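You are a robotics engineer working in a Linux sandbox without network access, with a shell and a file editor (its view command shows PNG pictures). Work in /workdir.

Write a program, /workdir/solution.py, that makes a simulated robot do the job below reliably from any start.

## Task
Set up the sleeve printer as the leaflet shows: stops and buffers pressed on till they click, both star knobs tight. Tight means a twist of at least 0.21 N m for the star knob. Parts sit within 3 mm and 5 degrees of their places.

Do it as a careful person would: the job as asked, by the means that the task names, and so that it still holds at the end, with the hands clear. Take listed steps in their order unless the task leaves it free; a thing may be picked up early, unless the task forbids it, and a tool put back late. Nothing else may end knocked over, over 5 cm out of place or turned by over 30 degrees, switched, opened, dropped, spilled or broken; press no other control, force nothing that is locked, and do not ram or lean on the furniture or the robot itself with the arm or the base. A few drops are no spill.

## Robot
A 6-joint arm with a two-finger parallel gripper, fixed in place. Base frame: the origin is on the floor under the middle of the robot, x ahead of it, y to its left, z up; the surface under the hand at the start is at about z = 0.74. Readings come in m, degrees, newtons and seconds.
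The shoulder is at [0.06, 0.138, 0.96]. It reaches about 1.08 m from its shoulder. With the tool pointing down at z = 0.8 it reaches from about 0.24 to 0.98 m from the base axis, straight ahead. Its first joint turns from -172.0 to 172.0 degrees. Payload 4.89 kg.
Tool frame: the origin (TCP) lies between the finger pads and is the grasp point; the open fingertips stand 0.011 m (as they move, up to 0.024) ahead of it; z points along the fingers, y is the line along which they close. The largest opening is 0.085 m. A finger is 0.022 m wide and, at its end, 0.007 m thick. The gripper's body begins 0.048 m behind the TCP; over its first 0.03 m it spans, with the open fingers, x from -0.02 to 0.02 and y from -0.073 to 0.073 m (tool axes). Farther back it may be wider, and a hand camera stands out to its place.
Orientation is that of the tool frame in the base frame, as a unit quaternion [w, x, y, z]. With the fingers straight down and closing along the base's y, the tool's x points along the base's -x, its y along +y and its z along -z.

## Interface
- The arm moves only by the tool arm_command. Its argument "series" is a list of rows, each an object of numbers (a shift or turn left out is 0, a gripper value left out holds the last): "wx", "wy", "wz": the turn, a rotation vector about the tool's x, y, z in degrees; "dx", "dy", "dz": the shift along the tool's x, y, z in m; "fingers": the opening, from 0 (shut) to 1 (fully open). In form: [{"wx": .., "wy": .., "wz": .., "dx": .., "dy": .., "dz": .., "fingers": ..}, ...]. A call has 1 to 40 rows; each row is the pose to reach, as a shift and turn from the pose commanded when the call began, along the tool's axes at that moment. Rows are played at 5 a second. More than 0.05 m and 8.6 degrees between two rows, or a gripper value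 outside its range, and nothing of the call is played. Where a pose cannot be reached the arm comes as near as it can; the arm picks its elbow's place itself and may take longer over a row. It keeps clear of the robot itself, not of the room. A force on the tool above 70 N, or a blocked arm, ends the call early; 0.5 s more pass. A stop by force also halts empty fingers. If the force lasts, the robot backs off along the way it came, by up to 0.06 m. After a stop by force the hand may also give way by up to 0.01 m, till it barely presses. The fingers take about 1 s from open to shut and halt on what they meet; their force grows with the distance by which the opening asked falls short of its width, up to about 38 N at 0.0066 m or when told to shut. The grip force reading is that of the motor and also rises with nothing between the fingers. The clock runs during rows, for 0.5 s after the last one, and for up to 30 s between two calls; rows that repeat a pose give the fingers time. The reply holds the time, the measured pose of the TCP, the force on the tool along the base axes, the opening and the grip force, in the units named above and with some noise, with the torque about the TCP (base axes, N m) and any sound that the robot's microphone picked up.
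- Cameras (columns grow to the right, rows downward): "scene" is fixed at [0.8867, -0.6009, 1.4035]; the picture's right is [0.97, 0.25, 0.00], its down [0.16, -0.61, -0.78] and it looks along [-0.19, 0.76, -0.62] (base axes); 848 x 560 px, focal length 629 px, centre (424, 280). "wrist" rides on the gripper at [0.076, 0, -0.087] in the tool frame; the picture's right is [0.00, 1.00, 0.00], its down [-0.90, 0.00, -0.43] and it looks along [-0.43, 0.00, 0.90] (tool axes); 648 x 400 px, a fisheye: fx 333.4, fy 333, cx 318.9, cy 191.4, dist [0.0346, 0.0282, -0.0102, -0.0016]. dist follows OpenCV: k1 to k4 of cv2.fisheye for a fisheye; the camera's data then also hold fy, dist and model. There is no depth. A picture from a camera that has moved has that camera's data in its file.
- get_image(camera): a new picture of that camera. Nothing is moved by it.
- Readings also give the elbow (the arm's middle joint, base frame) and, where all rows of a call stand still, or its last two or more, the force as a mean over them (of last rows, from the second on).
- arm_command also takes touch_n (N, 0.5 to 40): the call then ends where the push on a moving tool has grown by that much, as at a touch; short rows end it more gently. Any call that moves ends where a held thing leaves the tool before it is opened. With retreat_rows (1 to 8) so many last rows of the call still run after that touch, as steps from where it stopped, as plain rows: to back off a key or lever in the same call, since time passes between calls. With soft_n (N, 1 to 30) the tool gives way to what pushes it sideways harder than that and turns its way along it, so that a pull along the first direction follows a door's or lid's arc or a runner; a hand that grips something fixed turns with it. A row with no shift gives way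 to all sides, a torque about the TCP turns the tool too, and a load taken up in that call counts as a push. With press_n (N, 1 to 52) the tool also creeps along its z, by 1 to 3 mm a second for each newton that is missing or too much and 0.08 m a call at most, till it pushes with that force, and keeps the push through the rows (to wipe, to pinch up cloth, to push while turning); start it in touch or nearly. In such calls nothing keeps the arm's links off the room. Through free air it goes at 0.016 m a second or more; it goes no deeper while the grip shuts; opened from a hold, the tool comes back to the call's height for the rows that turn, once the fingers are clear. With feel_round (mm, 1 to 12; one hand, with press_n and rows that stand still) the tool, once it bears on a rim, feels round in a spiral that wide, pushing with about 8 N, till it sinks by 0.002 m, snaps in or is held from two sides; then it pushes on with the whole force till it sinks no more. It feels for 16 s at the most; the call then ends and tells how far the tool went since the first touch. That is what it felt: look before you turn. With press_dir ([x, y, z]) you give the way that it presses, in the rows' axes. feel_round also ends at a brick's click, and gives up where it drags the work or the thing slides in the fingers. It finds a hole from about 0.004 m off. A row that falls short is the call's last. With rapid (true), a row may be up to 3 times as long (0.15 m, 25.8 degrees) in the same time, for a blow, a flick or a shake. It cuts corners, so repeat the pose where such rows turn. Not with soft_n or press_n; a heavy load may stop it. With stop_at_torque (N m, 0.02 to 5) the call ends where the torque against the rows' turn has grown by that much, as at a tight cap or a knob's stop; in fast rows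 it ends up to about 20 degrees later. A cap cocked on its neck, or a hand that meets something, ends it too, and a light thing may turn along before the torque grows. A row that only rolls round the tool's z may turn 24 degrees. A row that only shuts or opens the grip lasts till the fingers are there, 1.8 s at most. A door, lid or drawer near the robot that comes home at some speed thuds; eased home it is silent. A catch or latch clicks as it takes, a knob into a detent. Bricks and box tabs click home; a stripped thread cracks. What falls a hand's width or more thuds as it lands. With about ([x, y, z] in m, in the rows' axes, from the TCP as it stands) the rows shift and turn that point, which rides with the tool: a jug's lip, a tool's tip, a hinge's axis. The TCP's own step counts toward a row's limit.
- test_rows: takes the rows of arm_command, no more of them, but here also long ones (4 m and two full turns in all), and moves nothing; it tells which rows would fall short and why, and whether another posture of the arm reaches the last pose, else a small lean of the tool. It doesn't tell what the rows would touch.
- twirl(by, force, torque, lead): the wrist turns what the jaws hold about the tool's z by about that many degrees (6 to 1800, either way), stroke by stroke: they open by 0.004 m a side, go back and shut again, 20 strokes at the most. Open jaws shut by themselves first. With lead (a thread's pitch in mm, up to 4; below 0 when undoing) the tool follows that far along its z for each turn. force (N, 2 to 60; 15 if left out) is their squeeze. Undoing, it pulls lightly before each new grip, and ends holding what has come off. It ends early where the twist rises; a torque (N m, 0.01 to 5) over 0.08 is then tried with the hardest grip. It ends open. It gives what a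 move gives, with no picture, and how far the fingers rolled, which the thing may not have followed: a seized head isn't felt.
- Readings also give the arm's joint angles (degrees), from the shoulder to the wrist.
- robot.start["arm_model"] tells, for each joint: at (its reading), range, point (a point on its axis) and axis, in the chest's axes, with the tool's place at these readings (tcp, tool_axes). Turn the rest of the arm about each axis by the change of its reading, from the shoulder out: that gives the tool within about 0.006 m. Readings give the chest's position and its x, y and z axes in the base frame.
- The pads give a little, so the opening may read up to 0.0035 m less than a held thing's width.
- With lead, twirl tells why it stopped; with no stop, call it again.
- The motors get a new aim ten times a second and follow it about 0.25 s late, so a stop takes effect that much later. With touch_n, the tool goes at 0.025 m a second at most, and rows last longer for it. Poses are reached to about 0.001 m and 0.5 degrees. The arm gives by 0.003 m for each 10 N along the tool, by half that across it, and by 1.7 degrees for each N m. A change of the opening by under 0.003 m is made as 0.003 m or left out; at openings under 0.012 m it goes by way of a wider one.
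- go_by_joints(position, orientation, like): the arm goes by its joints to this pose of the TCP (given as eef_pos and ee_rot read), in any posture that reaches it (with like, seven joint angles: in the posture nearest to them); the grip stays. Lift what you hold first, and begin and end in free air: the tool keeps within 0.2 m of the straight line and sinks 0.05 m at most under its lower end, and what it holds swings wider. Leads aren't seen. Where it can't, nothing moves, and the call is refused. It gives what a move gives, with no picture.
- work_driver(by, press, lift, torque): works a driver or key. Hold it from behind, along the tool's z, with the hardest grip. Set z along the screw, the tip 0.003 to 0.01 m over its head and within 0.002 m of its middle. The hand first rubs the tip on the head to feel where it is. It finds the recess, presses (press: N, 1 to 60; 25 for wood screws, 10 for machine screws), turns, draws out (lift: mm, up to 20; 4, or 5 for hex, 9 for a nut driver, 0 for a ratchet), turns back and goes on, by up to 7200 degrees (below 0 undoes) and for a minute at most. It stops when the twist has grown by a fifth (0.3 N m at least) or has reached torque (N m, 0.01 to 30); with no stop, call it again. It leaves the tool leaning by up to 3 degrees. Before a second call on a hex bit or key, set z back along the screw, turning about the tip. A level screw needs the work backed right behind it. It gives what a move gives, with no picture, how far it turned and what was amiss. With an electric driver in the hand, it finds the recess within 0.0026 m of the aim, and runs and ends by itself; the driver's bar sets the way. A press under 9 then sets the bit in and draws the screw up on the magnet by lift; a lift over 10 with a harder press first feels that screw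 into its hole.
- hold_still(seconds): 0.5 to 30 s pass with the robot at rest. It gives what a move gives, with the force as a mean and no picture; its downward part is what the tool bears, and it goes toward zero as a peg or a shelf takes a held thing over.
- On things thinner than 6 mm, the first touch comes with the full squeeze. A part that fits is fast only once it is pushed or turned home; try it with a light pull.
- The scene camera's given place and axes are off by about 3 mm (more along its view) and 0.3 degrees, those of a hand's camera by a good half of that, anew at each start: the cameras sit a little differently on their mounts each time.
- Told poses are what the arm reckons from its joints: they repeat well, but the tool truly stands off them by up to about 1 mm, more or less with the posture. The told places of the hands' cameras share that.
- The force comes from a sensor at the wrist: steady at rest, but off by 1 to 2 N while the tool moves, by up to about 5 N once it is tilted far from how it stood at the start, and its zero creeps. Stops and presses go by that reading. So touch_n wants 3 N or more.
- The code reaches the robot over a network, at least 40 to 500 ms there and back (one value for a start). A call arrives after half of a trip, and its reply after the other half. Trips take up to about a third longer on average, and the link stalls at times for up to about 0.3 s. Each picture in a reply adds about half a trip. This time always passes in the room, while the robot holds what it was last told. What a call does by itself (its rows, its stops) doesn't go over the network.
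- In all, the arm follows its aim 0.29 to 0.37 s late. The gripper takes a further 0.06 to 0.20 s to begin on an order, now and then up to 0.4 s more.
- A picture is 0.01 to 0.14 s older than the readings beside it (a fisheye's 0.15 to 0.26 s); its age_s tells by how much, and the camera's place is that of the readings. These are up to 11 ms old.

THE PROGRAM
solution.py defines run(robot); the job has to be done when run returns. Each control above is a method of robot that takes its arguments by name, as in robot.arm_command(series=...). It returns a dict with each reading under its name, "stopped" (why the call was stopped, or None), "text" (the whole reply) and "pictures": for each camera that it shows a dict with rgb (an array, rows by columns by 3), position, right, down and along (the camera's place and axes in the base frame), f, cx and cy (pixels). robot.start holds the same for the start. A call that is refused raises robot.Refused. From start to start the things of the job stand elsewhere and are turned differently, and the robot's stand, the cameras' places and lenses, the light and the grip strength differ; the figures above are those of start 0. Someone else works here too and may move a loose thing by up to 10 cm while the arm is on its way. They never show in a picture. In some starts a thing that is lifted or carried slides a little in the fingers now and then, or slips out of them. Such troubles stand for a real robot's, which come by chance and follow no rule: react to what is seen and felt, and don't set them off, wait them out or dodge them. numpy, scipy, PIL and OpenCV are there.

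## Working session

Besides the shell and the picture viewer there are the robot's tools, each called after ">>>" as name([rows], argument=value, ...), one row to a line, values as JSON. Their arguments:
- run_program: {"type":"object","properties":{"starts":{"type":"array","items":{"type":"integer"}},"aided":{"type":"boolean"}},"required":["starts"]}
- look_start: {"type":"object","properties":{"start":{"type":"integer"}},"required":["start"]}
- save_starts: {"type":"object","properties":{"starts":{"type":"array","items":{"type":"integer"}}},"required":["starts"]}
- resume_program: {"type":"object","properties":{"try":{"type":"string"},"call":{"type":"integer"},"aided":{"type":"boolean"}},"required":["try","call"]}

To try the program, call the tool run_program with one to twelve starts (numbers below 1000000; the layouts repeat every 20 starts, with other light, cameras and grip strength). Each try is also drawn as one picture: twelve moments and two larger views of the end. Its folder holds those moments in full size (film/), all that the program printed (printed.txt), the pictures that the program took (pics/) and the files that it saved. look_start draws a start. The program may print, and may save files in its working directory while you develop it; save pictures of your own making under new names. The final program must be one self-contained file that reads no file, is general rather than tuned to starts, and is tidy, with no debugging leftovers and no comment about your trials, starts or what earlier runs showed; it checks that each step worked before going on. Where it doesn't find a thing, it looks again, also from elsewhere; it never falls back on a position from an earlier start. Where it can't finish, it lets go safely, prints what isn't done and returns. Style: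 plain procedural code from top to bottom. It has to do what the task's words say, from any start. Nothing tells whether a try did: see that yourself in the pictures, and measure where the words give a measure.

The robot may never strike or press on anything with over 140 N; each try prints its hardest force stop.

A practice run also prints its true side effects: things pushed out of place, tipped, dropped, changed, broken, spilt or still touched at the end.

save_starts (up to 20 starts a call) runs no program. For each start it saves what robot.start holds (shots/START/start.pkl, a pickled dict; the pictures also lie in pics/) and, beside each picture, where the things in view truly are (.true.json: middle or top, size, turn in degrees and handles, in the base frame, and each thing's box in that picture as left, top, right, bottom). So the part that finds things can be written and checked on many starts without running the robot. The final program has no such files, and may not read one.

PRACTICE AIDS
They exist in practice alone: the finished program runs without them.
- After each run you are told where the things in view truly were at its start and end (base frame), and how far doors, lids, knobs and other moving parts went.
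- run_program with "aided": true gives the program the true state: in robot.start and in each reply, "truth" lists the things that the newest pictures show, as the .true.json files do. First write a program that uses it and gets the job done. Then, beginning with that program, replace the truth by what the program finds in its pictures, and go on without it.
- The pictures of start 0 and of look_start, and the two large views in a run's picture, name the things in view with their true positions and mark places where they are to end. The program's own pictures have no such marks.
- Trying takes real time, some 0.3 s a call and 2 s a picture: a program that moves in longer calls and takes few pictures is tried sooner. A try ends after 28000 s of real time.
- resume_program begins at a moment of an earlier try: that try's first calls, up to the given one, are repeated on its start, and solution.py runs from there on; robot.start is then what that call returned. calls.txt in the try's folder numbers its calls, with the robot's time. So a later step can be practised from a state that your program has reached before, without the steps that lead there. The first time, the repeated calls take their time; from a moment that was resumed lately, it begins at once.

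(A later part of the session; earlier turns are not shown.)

```bash
cd /workdir && cat src/30_vision.py src/40_search.py
```

```text
# ---------------------------------------------------------------- pictures

PINHOLE = (1 / 3, 2 / 15, 17 / 315, 62 / 2835)  # a plain lens, written as a fisheye's series


def camera_of(picture):
    """The pose of the camera that took the picture: right, down and along."""
    return picture["fixed at"] if "fixed at" in picture else picture["tool"] @ state["mount"]


def pixels(picture, points):
    lens = picture["lens"]
    x, y, z = np.moveaxis(placed(inv(camera_of(picture)), points).astype(np.float32), -1, 0)
    radius = np.sqrt(x * x + y * y) + 1e-6
    angle = np.minimum(np.arctan2(radius, z), 1.4)
    bend = np.zeros_like(angle)
    for k in lens.get("dist", PINHOLE)[::-1]:
        bend = (bend + float(k)) * angle * angle
    scale = angle * (1 + bend) / radius
    return np.stack([x * scale * lens["f"] + lens["cx"], y * scale * lens.get("fy", lens["f"]) + lens["cy"]], -1)


def in_frame(picture, spots, margin=4):
    height, width = picture["smooth"].shape[:2]
    column, row = spots[..., 0], spots[..., 1]
    return (column > margin) & (column < width - margin) & (row > margin) & (row < height - margin)


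def sampled(image, spots):
    return cv2.remap(image, spots.astype(np.float32), None, cv2.INTER_LINEAR, borderMode=cv2.BORDER_REPLICATE)


def tones_of(picture):
    red, green, blue = np.moveaxis(np.log(picture["smooth"] / picture.get("grey", state["grey"]) + 0.04), -1, 0)
    return np.dstack([red - green, blue - green, green]).astype(np.float32)


def grey_in(pictures):
    """The colour of the table, which most of the pictures show."""
    colours = np.concatenate([picture["smooth"][::4, ::4].reshape(-1, 3) for picture in pictures])
    least, most = colours.min(axis=1), colours.max(axis=1)
    return np.median(colours[(least > 0.7 * most) & (most > 80) & (most < 190)], axis=0)


def likeness(tones, limits):
    """From 0 to 1: how well the tones lie within the limits of a colour."""
    inside = np.minimum(tones - limits[..., 0, :], limits[..., 1, :] - tones) / np.float32([0.04, 0.06, 0.2])
    return np.clip(1 + np.minimum(np.minimum(inside[..., 0], inside[..., 1]), inside[..., 2]), 0, 1)


def open_view(picture, things=()):
    """A mask of the pixels in which neither the fingers nor these things are seen."""
    mask = np.ones(picture["smooth"].shape[:2], np.float32)
    fingers = [(picture["tool"] @ frame, *rest) for frame, *rest in hand_solids(picture["opening"])[3:]]
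    for solid in fingers + solids_of(things):
        corners = pixels(picture, surface_of([solid], 100))
        cv2.fillConvexPoly(mask, cv2.convexHull(corners.round().astype(np.int32)), 0)
    return cv2.erode(mask, np.ones((7, 7)), borderValue=0)


def hidden(picture, points, things):
    """Which points the hand or one of the things hides in the picture."""
    solids = solids_of(things) + [(picture["tool"] @ frame, half + 0.8, radius)
                                  for frame, half, radius in hand_solids(picture["opening"])[3:]]
    toward = camera_of(picture)[:3, 3] - points
    length = norm(toward, axis=-1, keepdims=True)
    steps = np.concatenate([np.minimum(np.geomspace(3, 200, 45), length - 30),
                            np.maximum(length - np.arange(40, 130, 3.0), 3)], axis=-1)
    rays = points[:, None] + unit(toward)[:, None] * steps[..., None]
    return (distance_to(solids, rays, limit=0.0) < -0.4).any(axis=1)


def outline_in(picture, edges, frames):
    """For edges at these poses: the points, a step of one pixel outward, which of them show
    in the picture, and which belong to an outline, with the colour on the inner side only."""
    points = placed(frames, edges[:, :3])
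    sight = points - camera_of(picture)[:3, 3]
    length = np.sqrt(np.einsum("...i,...i", sight, sight))
    left, right = (np.einsum("...i,...i", turned(frames, edges[:, i:i + 3]), sight) < -0.02 * length
                   for i in (6, 9))
    step = unit(np.cross(sight, turned(frames, edges[:, 3:6])))
    step *= (np.where(left, length, -length) / picture["lens"]["f"])[..., None]
    shown = (left ^ right) | (left & right & (edges[:, 12] > 0))
    return points, step, shown & in_frame(picture, pixels(picture, points)), left ^ right


def find_edges(picture, edges, frame, things, reach):
    """Looks for each edge point within so many pixels. Gives the points found, the normals of
    the planes through the camera that they lie in, and how many points were in sight."""
    points, step, shown, _ = outline_in(picture, edges, frame)
    if shown.any():
        shown[shown] = ~hidden(picture, points[shown], things)
    if not shown.any():
        return np.zeros((0, 3)), np.zeros((0, 3)), 0
    edges, points, step = edges[shown], points[shown], step[shown]
    offsets = np.arange(-reach - 0.75, reach + 0.76, 0.25)
    profile = sampled(picture["smooth"], pixels(picture, points[:, None] + step[:, None] * offsets[:, None]))
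    slope = norm(profile[:, 4:] - profile[:, :-4], axis=-1)
    offsets = offsets[2:-2]
    peaks = (slope[:, 1:-1] >= slope[:, :-2]) & (slope[:, 1:-1] > slope[:, 2:])
    best = (peaks * slope[:, 1:-1] * (1 - 0.5 * (offsets[1:-1] / reach) ** 2)).argmax(axis=1) + 1
    rows = np.arange(len(best))
    before, peak, after = (slope[rows, best + i] for i in (-1, 0, 1))
    found = peaks[rows, best - 1] & (peak > 3.5)
    shift = offsets[best] + 0.125 * (before - after) / np.minimum(before - 2 * peak + after, -1e-6)
    camera = camera_of(picture)
    sight = points + step * shift[:, None] - camera[:3, 3]
    normals = unit(np.cross(sight, turned(frame, edges[:, 3:6]))) @ camera[:3, :3]
    return edges[found, :3], normals[found], len(edges)


def misfit(picture, points, normals, frame):
    """How many pixels the thing's points at this pose lie off the edges that were found."""
    seen = placed(inv(camera_of(picture)) @ frame, points)
    return (unit(seen) * normals).sum(-1) * picture["lens"]["f"]


def fit(thing, pictures, freedom, reaches=(3, 2, 1.5), edges=None, axes=np.eye(3), others=None):
    """Fits a thing to the edges in the pictures. Freedom tells how far it may well be off: three
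    shifts and three turns along the axes. Gives it with the share of its edges that fit."""
    edges = SHAPES[thing["kind"]]["edges"] if edges is None else edges
    others = others_than(thing) if others is None else others
    middle = middle_of(thing)

    def varied(change):
        return moved(thing["pose"], *((change * freedom).reshape(2, 3) @ axes.T), middle)

    def errors(change):
        frame = varied(change)
        return np.concatenate([misfit(picture, points, normals, frame)
                               for picture, (points, normals, _) in zip(pictures, found)] + [change * 0.3])

    change = np.zeros(6)
    for reach in reaches:
        now = {**thing, "pose": varied(change)}
        found = [find_edges(picture, edges, now["pose"], others + [now], reach) for picture in pictures]
        change = least_squares(errors, change, loss="cauchy", f_scale=reach / 3, xtol=1e-3, ftol=1e-3).x
    count = sum(count for _, _, count in found)
    share = (np.abs(errors(change)[:-6]) < 0.8).sum() / max(count, 12)
    return {**thing, "pose": varied(change), "share": share, "count": count}


# ---------------------------------------------------------------- finding things

def cue_spots(kind, pictures):
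    """Places on the table, the likeliest first, at which the pictures agree on a kind's cue."""
    colour, width, height = SHAPES[kind]["cue"]
    spacing = float(np.clip(width / 5, 2.5, 8))
    grid = np.moveaxis(np.mgrid[-150:1250:spacing, -600:1000:spacing, :1][..., 0], 0, -1)
    below = [thing for thing in state["things"] if thing["kind"] in ("base", "board", "bed", "screen")]
    grid[..., 2] = ground_under(grid, [] if kind in FURNITURE else below) + height
    votes, views = np.zeros((2, *grid.shape[:2]), np.float32)
    for picture in pictures:
        spots = pixels(picture, grid)
        sharp = norm(grid - camera_of(picture)[:3, 3], axis=-1) < (650 if kind != "leaflet" else 1800)
        weight = sampled(open_view(picture), spots) * sharp
        votes += weight * sampled(likeness(tones_of(picture), np.float32(COLOURS[colour])), spots)
        views += weight
    agreed = votes / (views + 0.5) * (norm((grid - SHOULDER)[..., :2], axis=-1) > 250)
    near, wide = (cv2.GaussianBlur(agreed, (0, 0), width / spacing * share) for share in (0.3, 0.9))
    strength = near - wide
    if kind == "plate":
        strength -= 2 * np.maximum(wide - 0.25, 0)
    size = 2 * int(width / spacing / 2) + 1
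    peaks = (strength == cv2.dilate(strength, np.ones((size, size)))) & (strength > 0.07)
    spots = grid[peaks][np.argsort(-strength[peaks])]
    taken = [thing for thing in state["things"] if kind not in FURNITURE or thing["kind"] in FURNITURE]
    return [spot for spot in spots if distance_to(solids_of(taken), spot[None])[0] > 1]


def best_views(pictures, spot, count):
    """The nearest pictures in which nothing tall hides the spot."""
    tall = [thing for thing in state["things"] if thing["kind"] in ("leaflet", "squeegee")]
    clear = [picture for picture in pictures if in_frame(picture, pixels(picture, spot[None]), 12)[0]
             and not hidden(picture, spot[None], tall)[0]]
    return sorted(clear, key=lambda picture: norm(camera_of(picture)[:3, 3] - spot))[:count]


def prepared(pictures, covers=()):
    return [(picture, tones_of(picture), open_view(picture, covers)) for picture in pictures]


def evidence(edges, frames, views, reach):
    """For each pose: how many of the edges show a contrast, and the right colour, within so
    many pixels, less those that don't; and the share of its outline that has the colour."""
    limits = TONES[edges[:, 13].astype(int)]
    score, coloured, outlined = np.zeros((3, len(frames)))
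    for picture, tones, mask in views:
        points, step, shown, outline = outline_in(picture, edges, frames)
        inner, outer = (pixels(picture, points + step * reach * side) for side in (-1, 1))
        weight = shown * sampled(mask, inner)
        inner, outer = sampled(tones, inner), sampled(tones, outer)
        contrast = np.minimum(np.abs(inner - outer) @ np.float32([3, 3, 3.5]), 1)
        outline = outline & (edges[:, 13] > 0)
        inner, outer = likeness(inner, limits) * outline, likeness(outer, limits) * outline
        score += (weight * (contrast - 0.55 + 0.8 * (inner - outer))).sum(axis=1)
        coloured += (weight * inner).sum(axis=1)
        outlined += (weight * outline).sum(axis=1)
    return score, coloured / np.maximum(outlined, 1)


def home_in(kind, frames, views, spread):
    """The pose that best suits the views: the best of the guesses are varied, ever less widely."""
    model, chance = SHAPES[kind], state["chance"]
    length, _, height = model["size"]
    sway = kind not in FURNITURE
    frames, count = frames @ pose(UP * height / 2), max(len(frames), 250)
    for size in np.geomspace(spread, 0.4, int(np.log(spread / 0.4) / np.log(1.6)) + 2):
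        frames = frames[np.arange(count) % len(frames)]
        noise = chance.normal(size=(count, 6)) * size * (np.arange(count) >= 20)[:, None]
        lift = min(1, 3 / size)
        tip = lift * (size < 8) * sway
        frames[:, :3, :3] = pose(turn=noise[:, 3:] * [tip, tip, 1] * 115 / length)[:, :3, :3] @ frames[:, :3, :3]
        frames[:, :3, 3] += noise[:, :3] * [1, 1, lift * (sway or 0.2)]
        edges = model["edges"][chance.permutation(len(model["edges"]))[:90 if size > 1.5 else 160]]
        score, _ = evidence(edges, frames @ pose(-UP * height / 2), views, max(1.3, size))
        frames, count = frames[np.argsort(-score)[:20]], 250
    return frames[0] @ pose(-UP * height / 2)


def judged(thing, views):
    """The thing fitted to the views, with the evidence for it."""
    freedom = (3, 3, 1, 0, 0, 2) if thing["kind"] in FURNITURE else (3, 3, 3, 6, 6, 6)
    thing = fit(thing, [view[0] for view in views], freedom)
    score, colour = evidence(SHAPES[thing["kind"]]["edges"], thing["pose"][None], views, 1.8)
    return {**thing, "score": score[0], "colour": colour[0]}


def gap_below(thing):
    """How far the thing is from the table or the nearest other thing; below 0 if it cuts in."""
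    points = placed(thing["pose"], surface_of(SHAPES[thing["kind"]]["solids"], 6))
    return min(distance_to(solids_of(others_than(thing)), points).min(), points[:, 2].min() - state["table"])


def identify(kind, spot, pictures):
    """The thing of this kind that would best explain a cue at the spot, or None."""
    model, chance = SHAPES[kind], state["chance"]
    length, _, height = model["size"]
    covers = [thing for thing in state["things"] if kind == "board"]
    views = prepared(best_views(pictures, spot, 6 if kind in FURNITURE else 4), covers)
    if len(views) < (1 if kind == "leaflet" else 2):
        return None
    count, spread = 1500 if length > 100 else 300, model["cue"][1] / 5
    guesses = []
    for rest in model["rests"]:
        cues = np.array(model["cues_at"])[chance.integers(len(model["cues_at"]), size=count)]
        cues = np.column_stack([cues, np.full(count, height / 2 if rest else model["cue"][2])])
        yaw, spin = UP * chance.uniform(0, 360, (2, count, 1))
        frames = pose(spot, yaw) @ pose(turn=(rest, 0, 0)) @ pose(turn=spin * (model["alike"] < 180)) @ pose(-cues)
        guesses.append(judged({"kind": kind, "pose": home_in(kind, frames, views, spread)}, views))
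    best = max(guesses, key=lambda guess: guess["score"])
    for turn in (90, 180, 270) if kind == "board" else (180,) * (kind == "screen"):
        frame = home_in(kind, best["pose"][None] @ pose(turn=UP * turn), views, 3 if turn == 180 else 20)
        guesses.append(judged({"kind": kind, "pose": frame}, views))
    return max(guesses, key=lambda guess: guess["score"])


def support(thing):
    return thing["share"] + thing["score"] / max(thing["count"], 30)


def credible(thing):
    """Whether the pictures bear a thing out, and it neither floats nor cuts into another."""
    least = {"plate": 1.45, "squeegee": 1.4, "board": 1.03}.get(thing["kind"], 1.25)
    if support(thing) < least or thing["colour"] < 0.25:
        return False
    return thing["kind"] in FURNITURE or -6 < gap_below(thing) < 12


def things_of(kind):
    return [thing for thing in state["things"] if thing["kind"] == kind]


def missing(kind):
    return len(things_of(kind)) < NUMBERS[kind]


def find(kind, pictures):
    """Adds things of a kind to the list until it is full. Gives those passed over, the likeliest first."""
    doubtful = []
    for spot in cue_spots(kind, pictures)[:14] if missing(kind) else []:
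        thing = identify(kind, spot, pictures) if missing(kind) else None
        if thing and distance_to(solids_of(things_of(kind)), middle_of(thing)[None])[0] > 0:
            (state["things"] if credible(thing) else doubtful).append(thing)
    return sorted(doubtful, key=lambda thing: (gap_below(thing) < -8, -support(thing)))
```

```bash
cd /workdir && cat src/50_motion.py src/55_room.py src/60_looking.py
```

```text
# ---------------------------------------------------------------- the arm

FULL_OPENING = 85.3


def note(reply):
    """Keeps the readings of a reply."""
    w, x, y, z = reply["ee_rot"]
    state["tool"] = pose(np.array(reply["eef_pos"]) * 1000, Rotation.from_quat([x, y, z, w]).as_rotvec(degrees=True))
    state["opening"] = reply["width"] * 1000
    state["clicks"] += "snap" in reply["text"]
    return reply


def told_camera(raw):
    return frame_of(np.array(raw["position"]) * 1000, raw["right"], raw["along"])


def picture_from(raw, camera="wrist"):
    picture = {"smooth": cv2.GaussianBlur(raw["rgb"].astype(np.float32), (0, 0), 0.6), "lens": raw,
               "tool": state["tool"], "opening": state["opening"]}
    if camera == "scene":
        picture.update({"fixed at": told_camera(raw), "grey": grey_in([picture])})
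    return picture


def take_picture(camera="wrist"):
    return picture_from(state["robot"].get_image(camera=camera)["pictures"][camera], camera)


def wrist_joints(place, along):
    """Where the wrist's three joints are when the tool is at a place and points along a direction."""
    last = place - 242 * along
    reach = (last - SHOULDER)[:2]
    across = heading(np.degrees(np.arctan2(reach[1], reach[0]) + np.arccos(min(1.0, 133.4 / norm(reach)))))
    middle = last - 100 * unit(np.cross(along, across))
    return np.array([middle - 133.4 * across, middle, last])


def wrist_axis(place, along):
    _, middle, last = wrist_joints(place, along)
    return unit(last - middle)


def roll_of(tool):
    ahead = wrist_axis(tool[:3, 3], tool[:3, 2])
    return np.degrees(np.arctan2(ahead @ tool[:3, 1], -ahead @ tool[:3, 0]))


def in_reach(tool):
    """Whether the arm gets there unstretched, and without leaning back into its own stand."""
    x, y, z = wrist_joints(tool[:3, 3], tool[:3, 2])[0] - SHOULDER
    stretch = norm([x, y, z])
    if not (185 < stretch < 808 and abs(roll_of(tool)) < 165):
        return False
    upper_arm = np.arcsin(z / stretch) + np.arccos((425 ** 2 + stretch ** 2 - 392 ** 2) / (2 * 425 * stretch))
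    return np.degrees(upper_arm) < np.interp(np.degrees(np.arctan2(y, x)), (10, 35, 60), (118, 102, 95))


def way_between(start, end, step=40.0):
    """Poses from one to the other: eased at both ends, clear of the stand, never past the wrist's stop."""
    rolls = roll_of(start), roll_of(end)
    swing = angle_between(start[:3, 2], end[:3, 2]) + abs(rolls[1] - rolls[0])
    swing += angle_between(*(wrist_axis(tool[:3, 3], tool[:3, 2]) for tool in (start, end)))
    count = int(np.ceil(1.3 * max(norm(end[:3, 3] - start[:3, 3]) / step, swing / (step / 6), 0.5)))
    nearest = min(480, *(norm((tool[:3, 3] - SHOULDER)[:2]) for tool in (start, end)))
    way = []
    for share in np.arange(1, count + 1) / count:
        share -= 0.3 * np.sin(2 * np.pi * share) / (2 * np.pi)
        between = start + (end - start) * share
        outward, along = (between[:3, 3] - SHOULDER) * [1, 1, 0], unit(between[:3, 2])
        place = between[:3, 3] + unit(outward) * max(0, nearest - norm(outward))
        roll = rolls[0] + (rolls[1] - rolls[0]) * share
        way.append(frame_of(place, -wrist_axis(place, along), along) @ pose(turn=UP * roll))
    return way


def row_of(change, opening=None):
    values = np.r_[change[:3, 3] / 1000, turn_of(change)]
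    row = dict(zip(("dx", "dy", "dz", "wx", "wy", "wz"), values.tolist()))
    if opening is not None:
        row["fingers"] = float(np.clip(opening / FULL_OPENING, 0, 1))
    return row


def command(changes, opening=None, **options):
    """Plays changes of the tool's pose, given along the tool's own axes."""
    return note(state["robot"].arm_command(series=[row_of(change, opening) for change in changes], **options))


def follow(way, opening=None):
    """Goes through the poses and comes to rest. Tells whether nothing stopped the arm."""
    steps = []
    for before, after in zip([state["tool"]] + way, way):
        change = inv(before) @ after
        count = int(max(norm(change[:3, 3]) / 43, norm(turn_of(change)) / 7)) + 1
        steps += [before @ pose(change[:3, 3] * i / count, turn_of(change) * i / count) for i in range(1, count + 1)]
    while steps:
        part, steps = steps[:18], steps[18:]
        part += [] if steps else part[-1:] * 2
        stopped = command([inv(state["tool"]) @ tool for tool in part], opening)["stopped"]
        off = inv(state["tool"]) @ part[-1]
        if stopped or norm(off[:3, 3]) > 6 or norm(turn_of(off)) > 1.5:
            return False
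    return True


def shift_by(shift, step=15.0, opening=None, **options):
    """Moves straight, along the base's axes, and keeps the tool's direction as it is."""
    count = int(np.clip(np.ceil(norm(shift) / step), 1, 38))
    along = np.asarray(shift) @ state["tool"][:3, :3]
    return command([pose(along * min(i / count, 1)) for i in range(1, count + 3)], opening, **options)


def set_opening(opening):
    return command([pose()] * 3, opening)


def settle_at(tool, point=(0, 0, 0), tolerance=0.3, turn_tolerance=0.6):
    """Brings a point of the tool close to where it is at the given pose, sideways and in turn.

    The arm leaves out corrections that are finer than its smallest step, so each one is made
    by way of a short detour, until the reading is good."""
    for attempt in range(14):
        turn = turn_of(tool @ inv(state["tool"]))
        shift = placed(tool, point) - placed(state["tool"], point)
        askew = abs(turn[2]) > turn_tolerance or norm(turn[:2]) > 0.5
        slack = 1 + attempt / 10
        if norm(shift) > 30 or norm(turn) > 6:
            return False
        if not askew and norm(shift[:2]) < tolerance * slack and abs(shift[2]) < 1.5:
            return True
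        turn = turn * (np.abs(turn) > [0.3, 0.3, turn_tolerance])
        shift, turn = (v - np.clip(v, -limit, limit) / 2 for v, limit in ((shift, 0.5), (turn, 0.25)))
        side = heading(137.5 * attempt) * (2.2 + 0.37 * (attempt % 4))
        swing = UP * (abs(turn[2]) > 0) * (1.1 + 0.17 * (attempt % 5)) * (-1) ** attempt
        about = placed(state["tool"], point)
        detour, goal = (inv(state["tool"]) @ moved(state["tool"], shift + side * far, turn + swing * far, about)
                        for far in (1, 0))
        if command([detour, goal, goal, goal])["stopped"]:
            return False
    return norm(shift) < 2


# ---------------------------------------------------------------- keeping clear

@functools.lru_cache
def hand_points(opening):
    """Points on the hand, and the room that each needs: least at the fingertips."""
    solids = hand_solids(opening)
    points = np.concatenate([surface_of([solid], 6 if solid[1].min() < 8 else 15) for solid in solids])
    points = points[distance_to(solids, points) > -1]
    return points, 1 + 0.05 * (finger_reach(opening) - points[:, 2])


def load_points():
    """Points on the part that is held, in the tool's frame."""
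    load = state["load"]
    return placed(load["in hand"], surface_of(SHAPES[load["kind"]]["solids"], 25)) if load else np.zeros((0, 3))


def slack_at(tools, opening, solids):
    """For each pose of the tool: how much more room than they need the points of hand and wrist have."""
    points, needs = hand_points(round(opening))
    points = placed(tools, points)
    joints = np.array([wrist_joints(tool[:3, 3], tool[:3, 2]) for tool in tools])
    return np.hstack([np.minimum(distance_to(solids, points), points[..., 2] - state["table"]) - needs,
                      distance_to(solids, joints, 110) - 80])


def raised(tool, points=None):
    """The pose lifted until the hand and its load pass over everything but the leaflet,
    and drawn in as far as the arm needs for that."""
    points = np.vstack([hand_points(0)[0], load_points()]) if points is None else points
    tool = moved(tool, UP * max(0, state["table"] + 118 - placed(tool, points)[:, 2].min()))
    stretch = wrist_joints(tool[:3, 3], tool[:3, 2])[0] - SHOULDER
    return moved(tool, -unit(stretch * [1, 1, 0]) * max(0, norm(stretch) - 804) * 1.1)


def way_across(start, end):
    """The way between two raised poses, with a detour if the leaflet stands in it."""
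    body = np.vstack([hand_points(0)[0], load_points()])
    leaflets = things_of("leaflet")
    away = sum((unit(leaflet["pose"][:3, 2] * [1, 1, 0]) for leaflet in leaflets), np.zeros(3))
    ways = []
    for pull, rise in ((0, 0), (60, 0), (120, 0), (60, 80), (180, 0), (120, 100), (0, 190)):
        stations = [start, end]
        if pull or rise:
            stations[1:1] = [moved(tool, away * pull + UP * rise) for tool in stations]
        way = np.array([raised(tool, body) for leg in zip(stations, stations[1:]) for tool in way_between(*leg)])
        room = slack_at(way, FULL_OPENING, solids_of(leaflets)).min(axis=1)
        room = np.minimum(room, distance_to(solids_of(leaflets), placed(way, body)).min(axis=1))
        ways.append((room.min() - 100 * (not all(in_reach(tool) for tool in way[:-1])), list(way)))
        if ways[-1][0] >= min(10, room[-1] - 1):
            return ways[-1][1]
    return max(ways, key=lambda way: way[0])[1]


def rise():
    lift = raised(state["tool"])[:3, 3] - state["tool"][:3, 3]
    return lift[2] < 3 or not shift_by(lift, 20)["stopped"]


def travel(goal, opening=None):
    """Goes up, across and, feeling its way, down to a pose. Tells whether the tool got there."""
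    if not (rise() and follow(way_across(state["tool"], raised(goal)), opening)):
        return False
    down = goal[:3, 3] - state["tool"][:3, 3]
    if down[2] < -3 and shift_by(down, 8, touch_n=7)["stopped"]:
        return False
    return norm(goal[:3, 3] - state["tool"][:3, 3]) < 6


# ---------------------------------------------------------------- looking

def view_of(target, azimuth, distance, lean=0.0):
    """The tool's pose from which the wrist camera sees the target in the middle of its picture.
    The camera stands toward the azimuth from the target; a lean brings it lower."""
    tool = frame_of((0, 0, 0), heading(azimuth), -UP) @ pose(turn=(0, -lean, 0))
    return moved(tool, target - placed(tool @ state["mount"], UP * distance))


def pictures_from(tools):
    """Takes a picture from each of the poses that the arm can reach with room to spare."""
    solids = solids_of(state["things"])
    return [take_picture() for tool in tools
            if in_reach(tool) and slack_at(tool[None], FULL_OPENING, solids).min() > 5 and travel(tool, FULL_OPENING)]


def look_around(spot, distance, count, things=()):
    """Pictures of a spot from directions well apart, in which these things don't hide it."""
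    choices = list(itertools.product(range(0, 360, 20), (0, 15, -15, 30, -35, -55)))
    tools = np.array([view_of(spot, azimuth, distance, lean) for azimuth, lean in choices])
    rolls = np.array([roll_of(tool) for tool in tools])
    costs = np.abs(choices)[:, 1] / 15 + np.abs(rolls) / 150
    costs += 100 * (slack_at(tools, FULL_OPENING, solids_of(state["things"])).min(axis=1) <= 5)
    for i, tool in enumerate(tools):
        costs[i] += 100 * (not in_reach(tool))
        costs[i] += 10 * hidden({"tool": tool, "opening": FULL_OPENING}, spot[None], things)[0]
    sights = unit((tools @ state["mount"])[:, :3, 3] - spot)
    chosen = []
    for _ in range(count):
        chosen.append(costs.argmin())
        costs += 10 * np.maximum(0, 1 - norm(sights - sights[chosen[-1]], axis=1) / 0.75)
    order = np.sign(rolls[chosen].mean() - roll_of(state["tool"])) or 1
    return pictures_from(tools[sorted(set(chosen), key=lambda i: order * rolls[i])])


def calibrate(base, pictures):
    """Fits the wrist camera's mount and the base's pose together to the five coloured discs."""
    found = []
    for picture in pictures:
        alone = fit(base, [picture], (5, 5, 5, 0, 0, 1), (8, 4, 2), DISCS)
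        found.append(find_edges(picture, DISCS, alone["pose"], others_than(base) + [alone], 1.5))
    mount = state["mount"]

    def errors(change):
        state["mount"] = mount @ pose(change[:3], change[3:6])
        frame = moved(base["pose"], change[6:9], change[9:])
        return np.concatenate([misfit(picture, points, normals, frame)
                               for picture, (points, normals, _) in zip(pictures, found)] + [change * 0.02])

    change = np.zeros(12)
    for scale in (4, 0.4):
        change = least_squares(errors, change, loss="cauchy", f_scale=scale).x
    base["pose"] = moved(base["pose"], change[6:9], change[9:])
    state["table"] = base["pose"][2, 3]
    return np.median(np.abs(errors(change)[:-12]))


def calibration_pictures(base):
    middle = placed(base["pose"], UP * DECK)
    inward = np.degrees(np.arctan2(*(SHOULDER - middle)[1::-1]))
    views = [(-135, 0), (-135, -35), (-45, 20), (-45, -30), (45, 20), (45, -30), (135, 0), (135, -35)]
    return pictures_from([view_of(placed(base["pose"], (60 * (-1) ** (i % 3), 0, DECK)), inward + azimuth, 260, lean)
                          for i, (azimuth, lean) in enumerate(views)])


def sweep(variant):
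    """Pictures of the whole table from above; each variant takes them from other places."""
    side, out = heading(120 * variant)[:2] * (variant > 0)
    spots = [(azimuth, SHOULDER + heading(azimuth) * (720 - 1.5 * azimuth + 70 * out))
             for azimuth in np.arange(-22, 91, 14) + 5 * side]
    if state["tool"][1, 3] > 300:
        spots.reverse()
    return pictures_from([view_of(np.r_[spot[:2], state["table"]], azimuth - 90, 440, -20) for azimuth, spot in spots])


def find_base():
    """Finds the leaflet and the base, and calibrates the wrist camera. Gives the pictures taken."""
    for variant in range(4):
        find("leaflet", [take_picture("scene")] if missing("leaflet") else [])
        pictures = sweep(variant)
        state["grey"] = grey_in(pictures)
        find("base", pictures)
        for base in things_of("base"):
            close = calibration_pictures(base)
            calibrate(base, close)
            if calibrate(base, close + pictures) < 0.6:
                state["base"] = base
                return pictures + close
            state["things"] = others_than(base)
    raise Unfinished("the printer's base was not found")


def survey(pictures=None):
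    """Lists anew all the parts that lie loose, and looks closer where one is missing."""
    state.update(surveys=state["surveys"] + 1, stale=False)
    if pictures is None:
        pictures = sweep(state["surveys"]) + look_around(middle_of(state["base"]), 330, 2)
    find("board", pictures)
    for board in things_of("board"):
        pictures += look_around(middle_of(board), 330, 3, things_of("leaflet"))
    state["things"] = [thing for thing in state["things"] if thing["kind"] in FURNITURE or "seat" in thing]
    doubtful = {kind: find(kind, pictures) for kind in NUMBERS if kind != "leaflet"}
    known = solids_of(thing for thing in state["things"] if thing["kind"] != "leaflet")
    for kind, guesses in doubtful.items():
        for guess in guesses[:3]:
            if missing(kind) and gap_below(guess) > -8 and distance_to(known, middle_of(guess)[None], 200)[0] < 200:
                pictures += look_around(middle_of(guess), 300, 2, state["things"])
                find(kind, pictures)


def levelled(part):
    """A small part set flat on its ground if it is nearly so; a round one is spun so that its y is level."""
    frame, model = part["pose"], SHAPES[part["kind"]]
    grounds = ground_under(placed(frame, surface_of(model["solids"][:1], 8) * [0.9, 0.9, 0]), others_than(part))
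    if model["size"][0] < 50 and tilt_of(frame) < 5 and np.ptp(grounds) < 1 and abs(frame[2, 3] - grounds[0]) < 2:
        return frame_of(middle_of(part) - UP * model["size"][2] / 2, np.cross(frame[:3, 1], UP), UP)
    if model["alike"] < 60 and 1 < tilt_of(frame) < 179:
        return frame_of(frame[:3, 3], UP, frame[:3, 2])
    return frame


def refitted(part, views, afresh=False):
    """The part fitted to the views; afresh, it is also tried in its other ways of lying."""
    kind, things = part["kind"], state["things"]
    state["things"] = others_than(part)
    guesses = [judged({"kind": kind, "pose": home_in(kind, part["pose"][None], views, 3)}, views)]
    if afresh and not (credible(guesses[0]) and tilt_of(guesses[0]["pose"]) < 5):
        guesses += filter(None, [identify(kind, middle_of(part), [view[0] for view in views])])
    best = max(guesses, key=lambda guess: guess["score"])
    best.update(credible=credible(best) and norm(middle_of(best) - middle_of(part)) < 25, pose=levelled(best))
    state["things"] = things
    return best


def hole_end_down(plug, pictures):
    """The plug's pose, turned end for end if its hole shows at the other end."""
    frame, middle = plug["pose"], middle_of(plug)
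    if 45 < tilt_of(frame) < 135:
        azimuth = np.degrees(np.arctan2(frame[1, 2], frame[0, 2]))
        pictures = pictures + pictures_from([view_of(middle, azimuth + turn, 220, 22) for turn in (0, 180)])
    ends = [frame, moved(frame, turn=frame[:3, 1] * 180, about=middle)]
    signs = [0.0, 0.0]
    for (i, end), picture in itertools.product(enumerate(ends), pictures):
        facing = -end[:3, 2] @ unit(camera_of(picture)[:3, 3] - middle)
        rings = [placed(end, np.c_[circle(radius), np.zeros(24)]) for radius in (1.5, 5.5)]
        if facing > 0.35 and not hidden(picture, rings[1][::3] - end[:3, 2], others_than(plug)).any():
            hole, face = (np.log(sampled(picture["smooth"], pixels(picture, ring)[None]).sum(-1) + 20) for ring in rings)
            signs[i] += facing ** 2 * (np.abs(hole - np.median(face)).mean() - 1.5 * np.abs(face - np.median(face)).mean() - 0.02)
    return ends[int(signs[1] > signs[0] + 0.01)]


def measure(part):
    """Fits a part to new pictures from close by. Tells whether it still is where it was.
    The parts around it are refitted too, and the list is marked stale if one of them has gone."""
    size = SHAPES[part["kind"]]["size"]
    views = prepared(look_around(middle_of(part), 220 + size[0] / 4, 3, others_than(part)))
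    seen = refitted(part, views, afresh=size[0] < 50) if len(views) > 1 else {"credible": False}
    if not seen["credible"]:
        return False
    keeps_end = part["kind"] not in PLUGS or seen["pose"][:3, 2] @ part["pose"][:3, 2] > 0
    part["pose"] = seen["pose"] @ (pose() if keeps_end else pose(UP * size[2], (0, 180, 0)))
    if part["kind"] in PLUGS:
        part["pose"] = hole_end_down(part, [view[0] for view in views])
    for other in others_than(part):
        middle = middle_of(other)[None]
        near = [view for view in views if norm(camera_of(view[0])[:3, 3] - middle) < 320
                and sampled(view[2], pixels(view[0], middle)[None]) > 0.9 and not hidden(view[0], middle, others_than(other))[0]]
        if len(near) > 1 and other["kind"] not in FURNITURE and "seat" not in other:
            seen = refitted(other, near)
            if seen["credible"]:
                other["pose"] = seen["pose"]
            elif support(seen) < 1 and seen["count"] > 30:
                state["stale"] = True
    return True
```

```bash
cd /workdir && cat src/70_grips.py src/80_handling.py src/90_job.py
```

```text
# ---------------------------------------------------------------- choosing a grip

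def plug_faces(height):
    return [(pose(), 18, 0, height, 0), (pose((0, 7, height / 2), (90, 0, 0)), height, 6, 14, 12)]


# For each kind, the pairs of faces to grip: a frame midway between their lower edges with y across
# them, the width between them, their half length and height, and a penalty. The bed and the
# screen are held off their middles, so that the camera sees one of their holes.
FACES = {
    "bed": [(pose((-48, 0, 0)), 56, 40, 18, 0)],
    "stop": plug_faces(19),
    "buffer": plug_faces(20),
    "screen": [(pose((35 * side, 62.5, 1), UP * 90 * (1 + side)), 25, 40, 21, 0) for side in (-1, 1)],
    "plate": [(pose(), 24, 22, 9, 0), (pose(turn=UP * 90), 44, 12, 9, 2)],
    "knob": [(pose(UP * 10), 30.6, 8.5, 14, 0), (pose(UP * 10, UP * 90), 34, 0, 14, 4)],
    "pack": [(pose(), 44, 70, 20, 0)],
    "squeegee": [(pose(UP * 50), 17, 20, 28, 0)],
}


@functools.lru_cache
def grips_on(kind):
    """The ways to hold a kind of part, the best first: cost, the tool's pose in its frame, width."""
    grips = []
    leans = sorted({*range(-180, 180, 15), -22, -8, 8, 22})
    for frame, width, half, height, penalty in FACES[kind]:
        face = np.array(list(itertools.product(np.linspace(-half, half, 1 + int(half)), [0], np.arange(0.5, height))))
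        offsets = (0, 3.5, -3.5, 7, -7) if half < 20 else np.linspace(-0.7, 0.7, 7) * half
        levels = [level for level in (-1, 1.5, 3, 4.5, 6.5, 8.5, 10.5, 12.5, 15, 18) if level < height - 2]
        for lean, offset, level in itertools.product(leans, offsets, levels):
            tips = pose((offset, 0, level), (0, 180 + lean, 0))
            across, _, ahead = placed(inv(tips), face).T
            held = np.sum((np.abs(across) < 10.5) & (ahead < 0) & (ahead > -37)) / np.sum(np.abs(face[:, 0]) < 10.5)
            if held > 0.25:
                cost = penalty + 10 * max(0, 1 - held) + 3 * abs(offset) / (half + 10)
                grips.append((cost, frame @ tips @ pose(-UP * finger_reach(width)), width))
    return sorted(grips, key=lambda grip: grip[0])


def crowding(slack):
    """A cost for each row of slacks, which grows as they near zero and is huge below."""
    return np.exp(-np.maximum(slack, -3) / 1.5).sum(axis=1) / 20 + 1e3 * (slack.min(axis=1) < -0.5)


def best_of(frames, hold, width, part):
    """Of the poses of a part, the one at which a hold suits the arm and the surroundings best.
    Gives the cost, the pose and how wide the fingers are to open there."""
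    best = np.inf, None, None
    tools = frames @ hold
    leans = np.degrees(np.arccos(np.clip(-tools[:, 2, 2], -1, 1)))
    usable = [i for i in np.flatnonzero((leans < 53) & (np.abs(tools[:, 2, 1]) < 0.45))
              if in_reach(tools[i]) and in_reach(moved(tools[i], UP * 40))]
    if not usable:
        return best
    tools, solids = tools[usable], solids_of(others_than(part))
    costs = leans[usable] / 8 + 15 * np.abs(tools[:, 2, 1]) + [abs(roll_of(tool)) / 150 for tool in tools]
    costs += crowding(slack_at(tools, width, solids))
    for opening in (width + 12, width + 6) if costs.min() < 1e3 else ():
        points, needs = hand_points(round(opening))
        own = distance_to(SHAPES[part["kind"]]["solids"], placed(hold, points)) - needs
        total = costs + crowding(own[None]) + crowding(slack_at(tools, opening, solids))
        if total.min() < min(best[0], 1e3):
            best = total.min(), frames[usable[total.argmin()]], opening
    return best


def alike_poses(frame, kind):
    return frame @ pose(turn=UP * np.arange(0, 360, SHAPES[kind]["alike"])[:, None])


def free_spots(part):
    """The roomiest level places on the base and the board."""
    spots, rooms = [], []
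    for ground in things_of("base") + things_of("board"):
        length, width, height = SHAPES[ground["kind"]]["size"]
        grid = np.mgrid[40 - length / 2:length / 2 - 40:10, 40 - width / 2:width / 2 - 40:10, height:height + 1]
        grid = placed(ground["pose"], grid.reshape(3, -1).T)
        standing = [(frame, half, radius) for frame, half, radius in solids_of(others_than(part))
                    if frame[2, 3] + np.abs(frame[2, :3]) @ half > grid[:, 2].max() + 2]
        spots += list(grid)
        rooms += list(distance_to(standing, grid + UP * 5, 55) - norm(grid - middle_of(part), axis=1) / 40)
    chosen = []
    for i in np.argsort(rooms)[::-1]:
        if rooms[i] > 18 and len(chosen) < 4 and all(norm(spots[i] - spot) > 50 for spot in chosen):
            chosen.append(spots[i])
    return chosen


def upright_rests(part):
    """Poses at which a part can be put down: a small one on a free spot, a large one where it lay."""
    if SHAPES[part["kind"]]["size"][0] > 50:
        return alike_poses(state["homes"].get(part["kind"], part["pose"]), part["kind"])
    return np.array([pose(spot, UP * turn) for spot in free_spots(part) for turn in range(0, 360, 30)])


def lying_rests(part):
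    """Poses on its side on a free spot, from which a round part can be stood up with the next grip."""
    width, _, height = SHAPES[part["kind"]]["size"]
    solids, rests = solids_of(others_than(part)), []
    for spot, turn in itertools.product(free_spots(part) if len(SHAPES[part["kind"]]["rests"]) > 2 else [], range(0, 360, 30)):
        middle = pose(spot + UP * width / 2, UP * turn)
        tool = middle @ pose(turn=(0, 225, 0)) @ pose(-UP * (finger_reach(width) + 4), (0, 0, 180))
        if in_reach(tool) and slack_at(tool[None], width + 12, solids).min() > 0:
            rests += [middle @ pose(turn=(0, 90, 0)) @ pose(-UP * height / 2, UP * spin) for spin in range(0, 360, 90)]
    return np.array(rests)


def plan_move(part, targets):
    """The best grip that takes a part from where it is to one of the target poses, or None."""
    sources = alike_poses(part["pose"], part["kind"])
    plan, limit = None, 45
    for cost, hold, width in grips_on(part["kind"]) if len(targets) else []:
        if cost > limit - 2:
            break
        first, source, opening = best_of(sources, hold, width, part)
        if cost + first < limit:
            second, target, _ = best_of(targets, hold, width, part)
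            if cost + first + second < limit:
                limit = cost + first + second
                plan = {"source": source, "hold": hold, "width": width, "opening": opening, "target": target}
    return plan


# ---------------------------------------------------------------- handling parts

# For each kind: how far above its seat it meets its pin or pocket, and how far above its seat
# it comes to rest before it is pressed or screwed home.
ENTRIES = {"bed": (10, 0), "stop": (10, 1.5), "buffer": (10, 1.5), "screen": (46, 0), "plate": (24, 0),
           "knob": (15, 7.5), "pack": (7.5, 0), "squeegee": (22.5, 0)}


def reach_for(part, tool, opening):
    """Brings the open fingers round a part. Tells whether it was still there and nothing was in the way."""
    up = unit(UP - tool[:3, 1] * tool[2, 1])
    above = moved(tool, up * 40)
    if not (travel(above, opening) and settle_at(above, tolerance=0.6)):
        return False
    seen = fit(part, [take_picture()], (2, 2, 0, 0, 0, 2), (5, 3, 1.5))
    if seen["share"] < 0.4 or norm(middle_of(seen) - middle_of(part)) > 2.5:
        return False
    shift_by(-up * ((state["tool"] - tool)[:3, 3] @ up), 3, touch_n=5)
    return (state["tool"] - tool)[:3, 3] @ up < 2.5


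def seen_in_hand(part, picture, in_hand, reaches):
    """Fits the held part in the ways that it can slide between the pads. Gives the fit and its place in the hand."""
    seen = fit({**part, "pose": state["tool"] @ in_hand}, [picture], (2, 0.3, 2, 0.3, 3, 0.3), reaches,
               axes=state["tool"][:3, :3], others=others_than(part))
    return seen, inv(state["tool"]) @ seen["pose"]


def pick(part, plan):
    """Grips a part as planned. Tells whether it is held."""
    part["pose"], width = plan["source"], plan["width"]
    tool = plan["source"] @ plan["hold"]
    if not reach_for(part, tool, plan["opening"]):
        return False
    command([pose()] * 5, width - 2.5 if part["kind"] == "pack" else 0)
    if not width - 4.5 < state["opening"] < width + 2:
        set_opening(plan["opening"])
        return False
    # The pads centre the part and square it up; the rest stays as it was measured.
    off = inv(state["tool"]) @ tool
    part["pose"] = state["tool"] @ pose(off[:3, 3] * [1, 0, 1], turn_of(off) * [0, 1, 0]) @ inv(plan["hold"])
    picture = take_picture()
    seen = fit(part, [picture], (1, 1, 0, 0, 0, 0.5), (4, 2, 1.5))
    if seen["share"] > 0.5 and norm(middle_of(seen) - middle_of(part)) < 2:
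        part["pose"] = seen["pose"]
    part.update({"in hand": inv(state["tool"]) @ part["pose"], "width": width, "gripped at": state["opening"]})
    part["first seen"] = seen_in_hand(part, picture, part["in hand"], (2, 1.5))
    state.update(load=part, things=others_than(part))
    return not shift_by(UP * 30, 5)["stopped"]


def holding():
    return state["load"] is not None and -2.2 < state["opening"] - state["load"]["gripped at"] < 3.5


def follow_slide(part):
    """Looks whether the held part has slid and notes its new place in the hand.
    Gives how far it slid, in pixels; infinite if it can't be made out."""
    picture = take_picture()
    first, before = part["first seen"]
    points = SHAPES[part["kind"]]["edges"][:, :3]
    fits = [seen_in_hand(part, picture, before, reaches) for reaches in ((2, 1.5), (7, 4, 2, 1.5), (18, 10, 5, 2, 1.5))]
    seen, now = max(fits, key=lambda one: one[0]["share"] - 0.05 * (one is not fits[0]))
    if seen["share"] < 0.6 * first["share"]:
        return np.inf
    spots = [pixels(picture, placed(state["tool"] @ frame, points)) for frame in (before, now)]
    slide = np.percentile(norm(spots[1] - spots[0], axis=1)[in_frame(picture, spots[0])], 90)
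    if slide > 1.5:
        part.update({"in hand": now @ inv(before) @ part["in hand"], "first seen": (seen, now)})
    return slide


def height_over(target):
    return (state["tool"] @ state["load"]["in hand"])[2, 3] - target[2, 3]


def line_up(part, target, height):
    """Brings the held part to a height over the target. Tells whether it is there, truly held."""
    for _ in range(3):
        tool = moved(target, UP * height) @ inv(part["in hand"])
        near = norm((tool - state["tool"])[:3, 3]) < 15 and norm(turn_of(tool @ inv(state["tool"]))) < 5
        turn_tolerance = min(1.0, 25 / SHAPES[part["kind"]]["size"][0])
        if not ((near or travel(tool)) and holding() and settle_at(tool, part["in hand"][:3, 3], 0.25, turn_tolerance)):
            return False
        slide = follow_slide(part)
        if slide <= 1.5:
            return True
        if slide == np.inf or best_of(target[None], inv(part["in hand"]), part["width"], part)[1] is None:
            return False
    return False


def let_go(part, frame):
    """Opens the fingers as far as there is room, and lists the part at this pose."""
    opening = best_of(frame[None], inv(part["in hand"]), part["width"], part)[2]
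    set_opening(opening or part["width"] + 6)
    part["pose"] = frame
    state.update(load=None, things=others_than(part) + [part])
    shift_by(UP * 30, 6)


def insert(part, seat):
    """Lowers the held part onto its seat and lets go. Tells whether it went on."""
    entry, rest = ENTRIES[part["kind"]]
    if not line_up(part, seat, entry + 4):
        return False
    shift_by(-UP * (height_over(seat) - rest + 1), 2, touch_n=5)
    if holding() and rest + 3.5 < height_over(seat) < entry + 2:
        command([pose()] * 5, press_n=9, feel_round=3, press_dir=(-UP @ state["tool"][:3, :3]).tolist())
    if not holding() or height_over(seat) > rest + 3.5:
        return False
    let_go(part, moved(seat, UP * rest * (part["kind"] == "knob")))
    return True


def put_down(part, rest):
    """Sets the held part down at a resting pose. Tells whether it was still in the hand."""
    tool = moved(rest, UP * (ENTRIES["squeegee"][0] + 4 if part["kind"] == "squeegee" else 12)) @ inv(part["in hand"])
    if holding() and travel(tool):
        settle_at(tool, part["in hand"][:3, 3], 0.5)
        shift_by(-UP * (height_over(rest) + 1.5), 2, touch_n=4)
    held = holding()
    let_go(part, moved(rest, UP * max(0, height_over(rest) - 3)))
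    return held


def put_aside(part, source):
    """Gets rid of a part that would not go on, so that it can be gripped anew."""
    rests = upright_rests(part)
    rest = best_of(rests, inv(part["in hand"]), part["width"], part)[1] if len(rests) else None
    return put_down(part, source if rest is None else rest)


def move(part, seat):
    """Takes a part to its seat, or else to a place from which it can go there with the next grip.
    Tells whether all went as foreseen."""
    kind = part["kind"]
    if ground_under(middle_of(part)[None], things_of("base"))[0] == state["table"]:
        state["homes"][kind] = part["pose"]
    direct = tilt_of(part["pose"]) < 25 and plan_move(part, alike_poses(seat, kind))
    plan = direct or plan_move(part, upright_rests(part)) or plan_move(part, lying_rests(part))
    if not plan:
        return False
    pick(part, plan)
    if state["load"] is None:
        return False
    if not direct:
        return put_down(part, plan["target"])
    return insert(part, plan["target"]) or put_aside(part, plan["source"])


def press_home(plug, seat):
    """Presses on a plug with the shut fingertips until it clicks. Tells whether it did."""
    hold = pose(UP * (SHAPES[plug["kind"]]["size"][2] + finger_reach(0) + 3), (0, 180, 0))
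    tools = alike_poses(seat, plug["kind"]) @ hold
    costs = crowding(slack_at(tools, 0, solids_of(others_than(plug)))) + [abs(roll_of(tool)) / 50 for tool in tools]
    above = moved(tools[costs.argmin()], UP * 6)
    if travel(above, 0) and settle_at(above, tolerance=0.6, turn_tolerance=2):
        shift_by(-UP * 11, 2, touch_n=5)
        for force in (20, 35, 52, 52):
            if state["clicks"] == 0:
                command([pose()] * 15, press_n=force)
        shift_by(UP * 15, 5)
    return state["clicks"] > 0


def tighten(knob, seat):
    """Screws a knob down on its stud. Tells whether the twist rose to well over what is asked."""
    hold = pose(UP * (11.5 + finger_reach(30.6)), (0, 180, 0))
    upright = frame_of(np.r_[seat[:2, 3], knob["pose"][2, 3]], knob["pose"][:3, 0], UP)
    _, frame, opening = best_of(alike_poses(upright, "knob"), hold, 30.6, knob)
    if frame is None or not reach_for(knob, frame @ hold, opening):
        return False
    for _ in range(5):
        reply = note(state["robot"].twirl(by=1800, lead=1.25, torque=0.3))
        if reply["stopped"]:
            break
    shift_by(UP * 30, 6)
    knob["pose"] = frame_of(seat[:3, 3], state["tool"][:3, 0], UP)
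    return "twist" in str(reply["stopped"])


# ---------------------------------------------------------------- the job

# The leaflet's steps: each part's kind and its seat in the base's frame.
STEPS = ([("bed", (0, 38, DECK))] + [("stop", (*pin, DECK)) for pin in STOP_PINS]
         + [("buffer", (*pin, DECK)) for pin in BUFFER_PINS] + [("screen", (0, 38, HINGE_TOP))]
         + [("plate", (*stud, HINGE_TOP + 22)) for stud in STUDS]
         + [("knob", (*stud, HINGE_TOP + 31)) for stud in STUDS]
         + [("pack", (*CRADLE, DECK)), ("squeegee", (*SLOT, DECK))])


def sits_on(part, seat, rest=0.0):
    """Whether a part is on its seat, at most so far above it."""
    model = SHAPES[part["kind"]]
    x, y, z = placed(inv(seat), middle_of(part)) - UP * model["size"][2] / 2
    turn = min(angle_between(frame[:3, 0], part["pose"][:3, 0]) for frame in alike_poses(seat, part["kind"]))
    square = max(turn, tilt_of(part["pose"])) < 3.5 if model["alike"] >= 180 else tilt_of(part["pose"]) < 8
    return square and np.hypot(x, y) < 2.4 and -2.5 < z < rest + 2


def locate(kind, seat):
    """The loose part of this kind that is nearest to the seat, freshly measured."""
    for _ in range(4):
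        loose = [part for part in things_of(kind) if "seat" not in part]
        part = min(loose, key=lambda part: norm(middle_of(part) - seat[:3, 3]), default=None)
        if part and measure(part) and (not state["stale"] or sits_on(part, seat, ENTRIES[kind][1])):
            return part
        survey()
    raise Unfinished(f"no loose {kind} was found")


def install(kind, place):
    """Carries out one step and checks it."""
    state["clicks"], tight = 0, False
    for _ in range(12):
        seat = state["base"]["pose"] @ pose(place)
        part = locate(kind, seat)
        if not sits_on(part, seat, ENTRIES[kind][1]):
            state["clicks"], tight = 0, False
            move(part, seat)
        elif kind == "knob" and not (tight and sits_on(part, seat)):
            tight = tighten(part, seat)
        elif kind not in PLUGS or state["clicks"] or press_home(part, seat):
            part["seat"] = place
            return
    raise Unfinished(f"the {kind} would not go on")


def begin(robot):
    state.clear()
    state.update(robot=robot, things=[], load=None, homes={}, clicks=0, surveys=-1, stale=False, table=TABLE,
                 chance=np.random.default_rng(0))
    note(robot.start)
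    state["mount"] = inv(state["tool"]) @ told_camera(robot.start["pictures"]["wrist"])
    state["grey"] = None


def run(robot):
    begin(robot)
    steps = list(STEPS)
    try:
        survey(find_base())
        while steps:
            install(*steps[0])
            steps.pop(0)
        print("The printer is set up.")
    except (Unfinished, robot.Refused) as trouble:
        print(f"Stopped because {trouble}. Not done:", ", ".join(kind for kind, _ in steps))
    rise()
```

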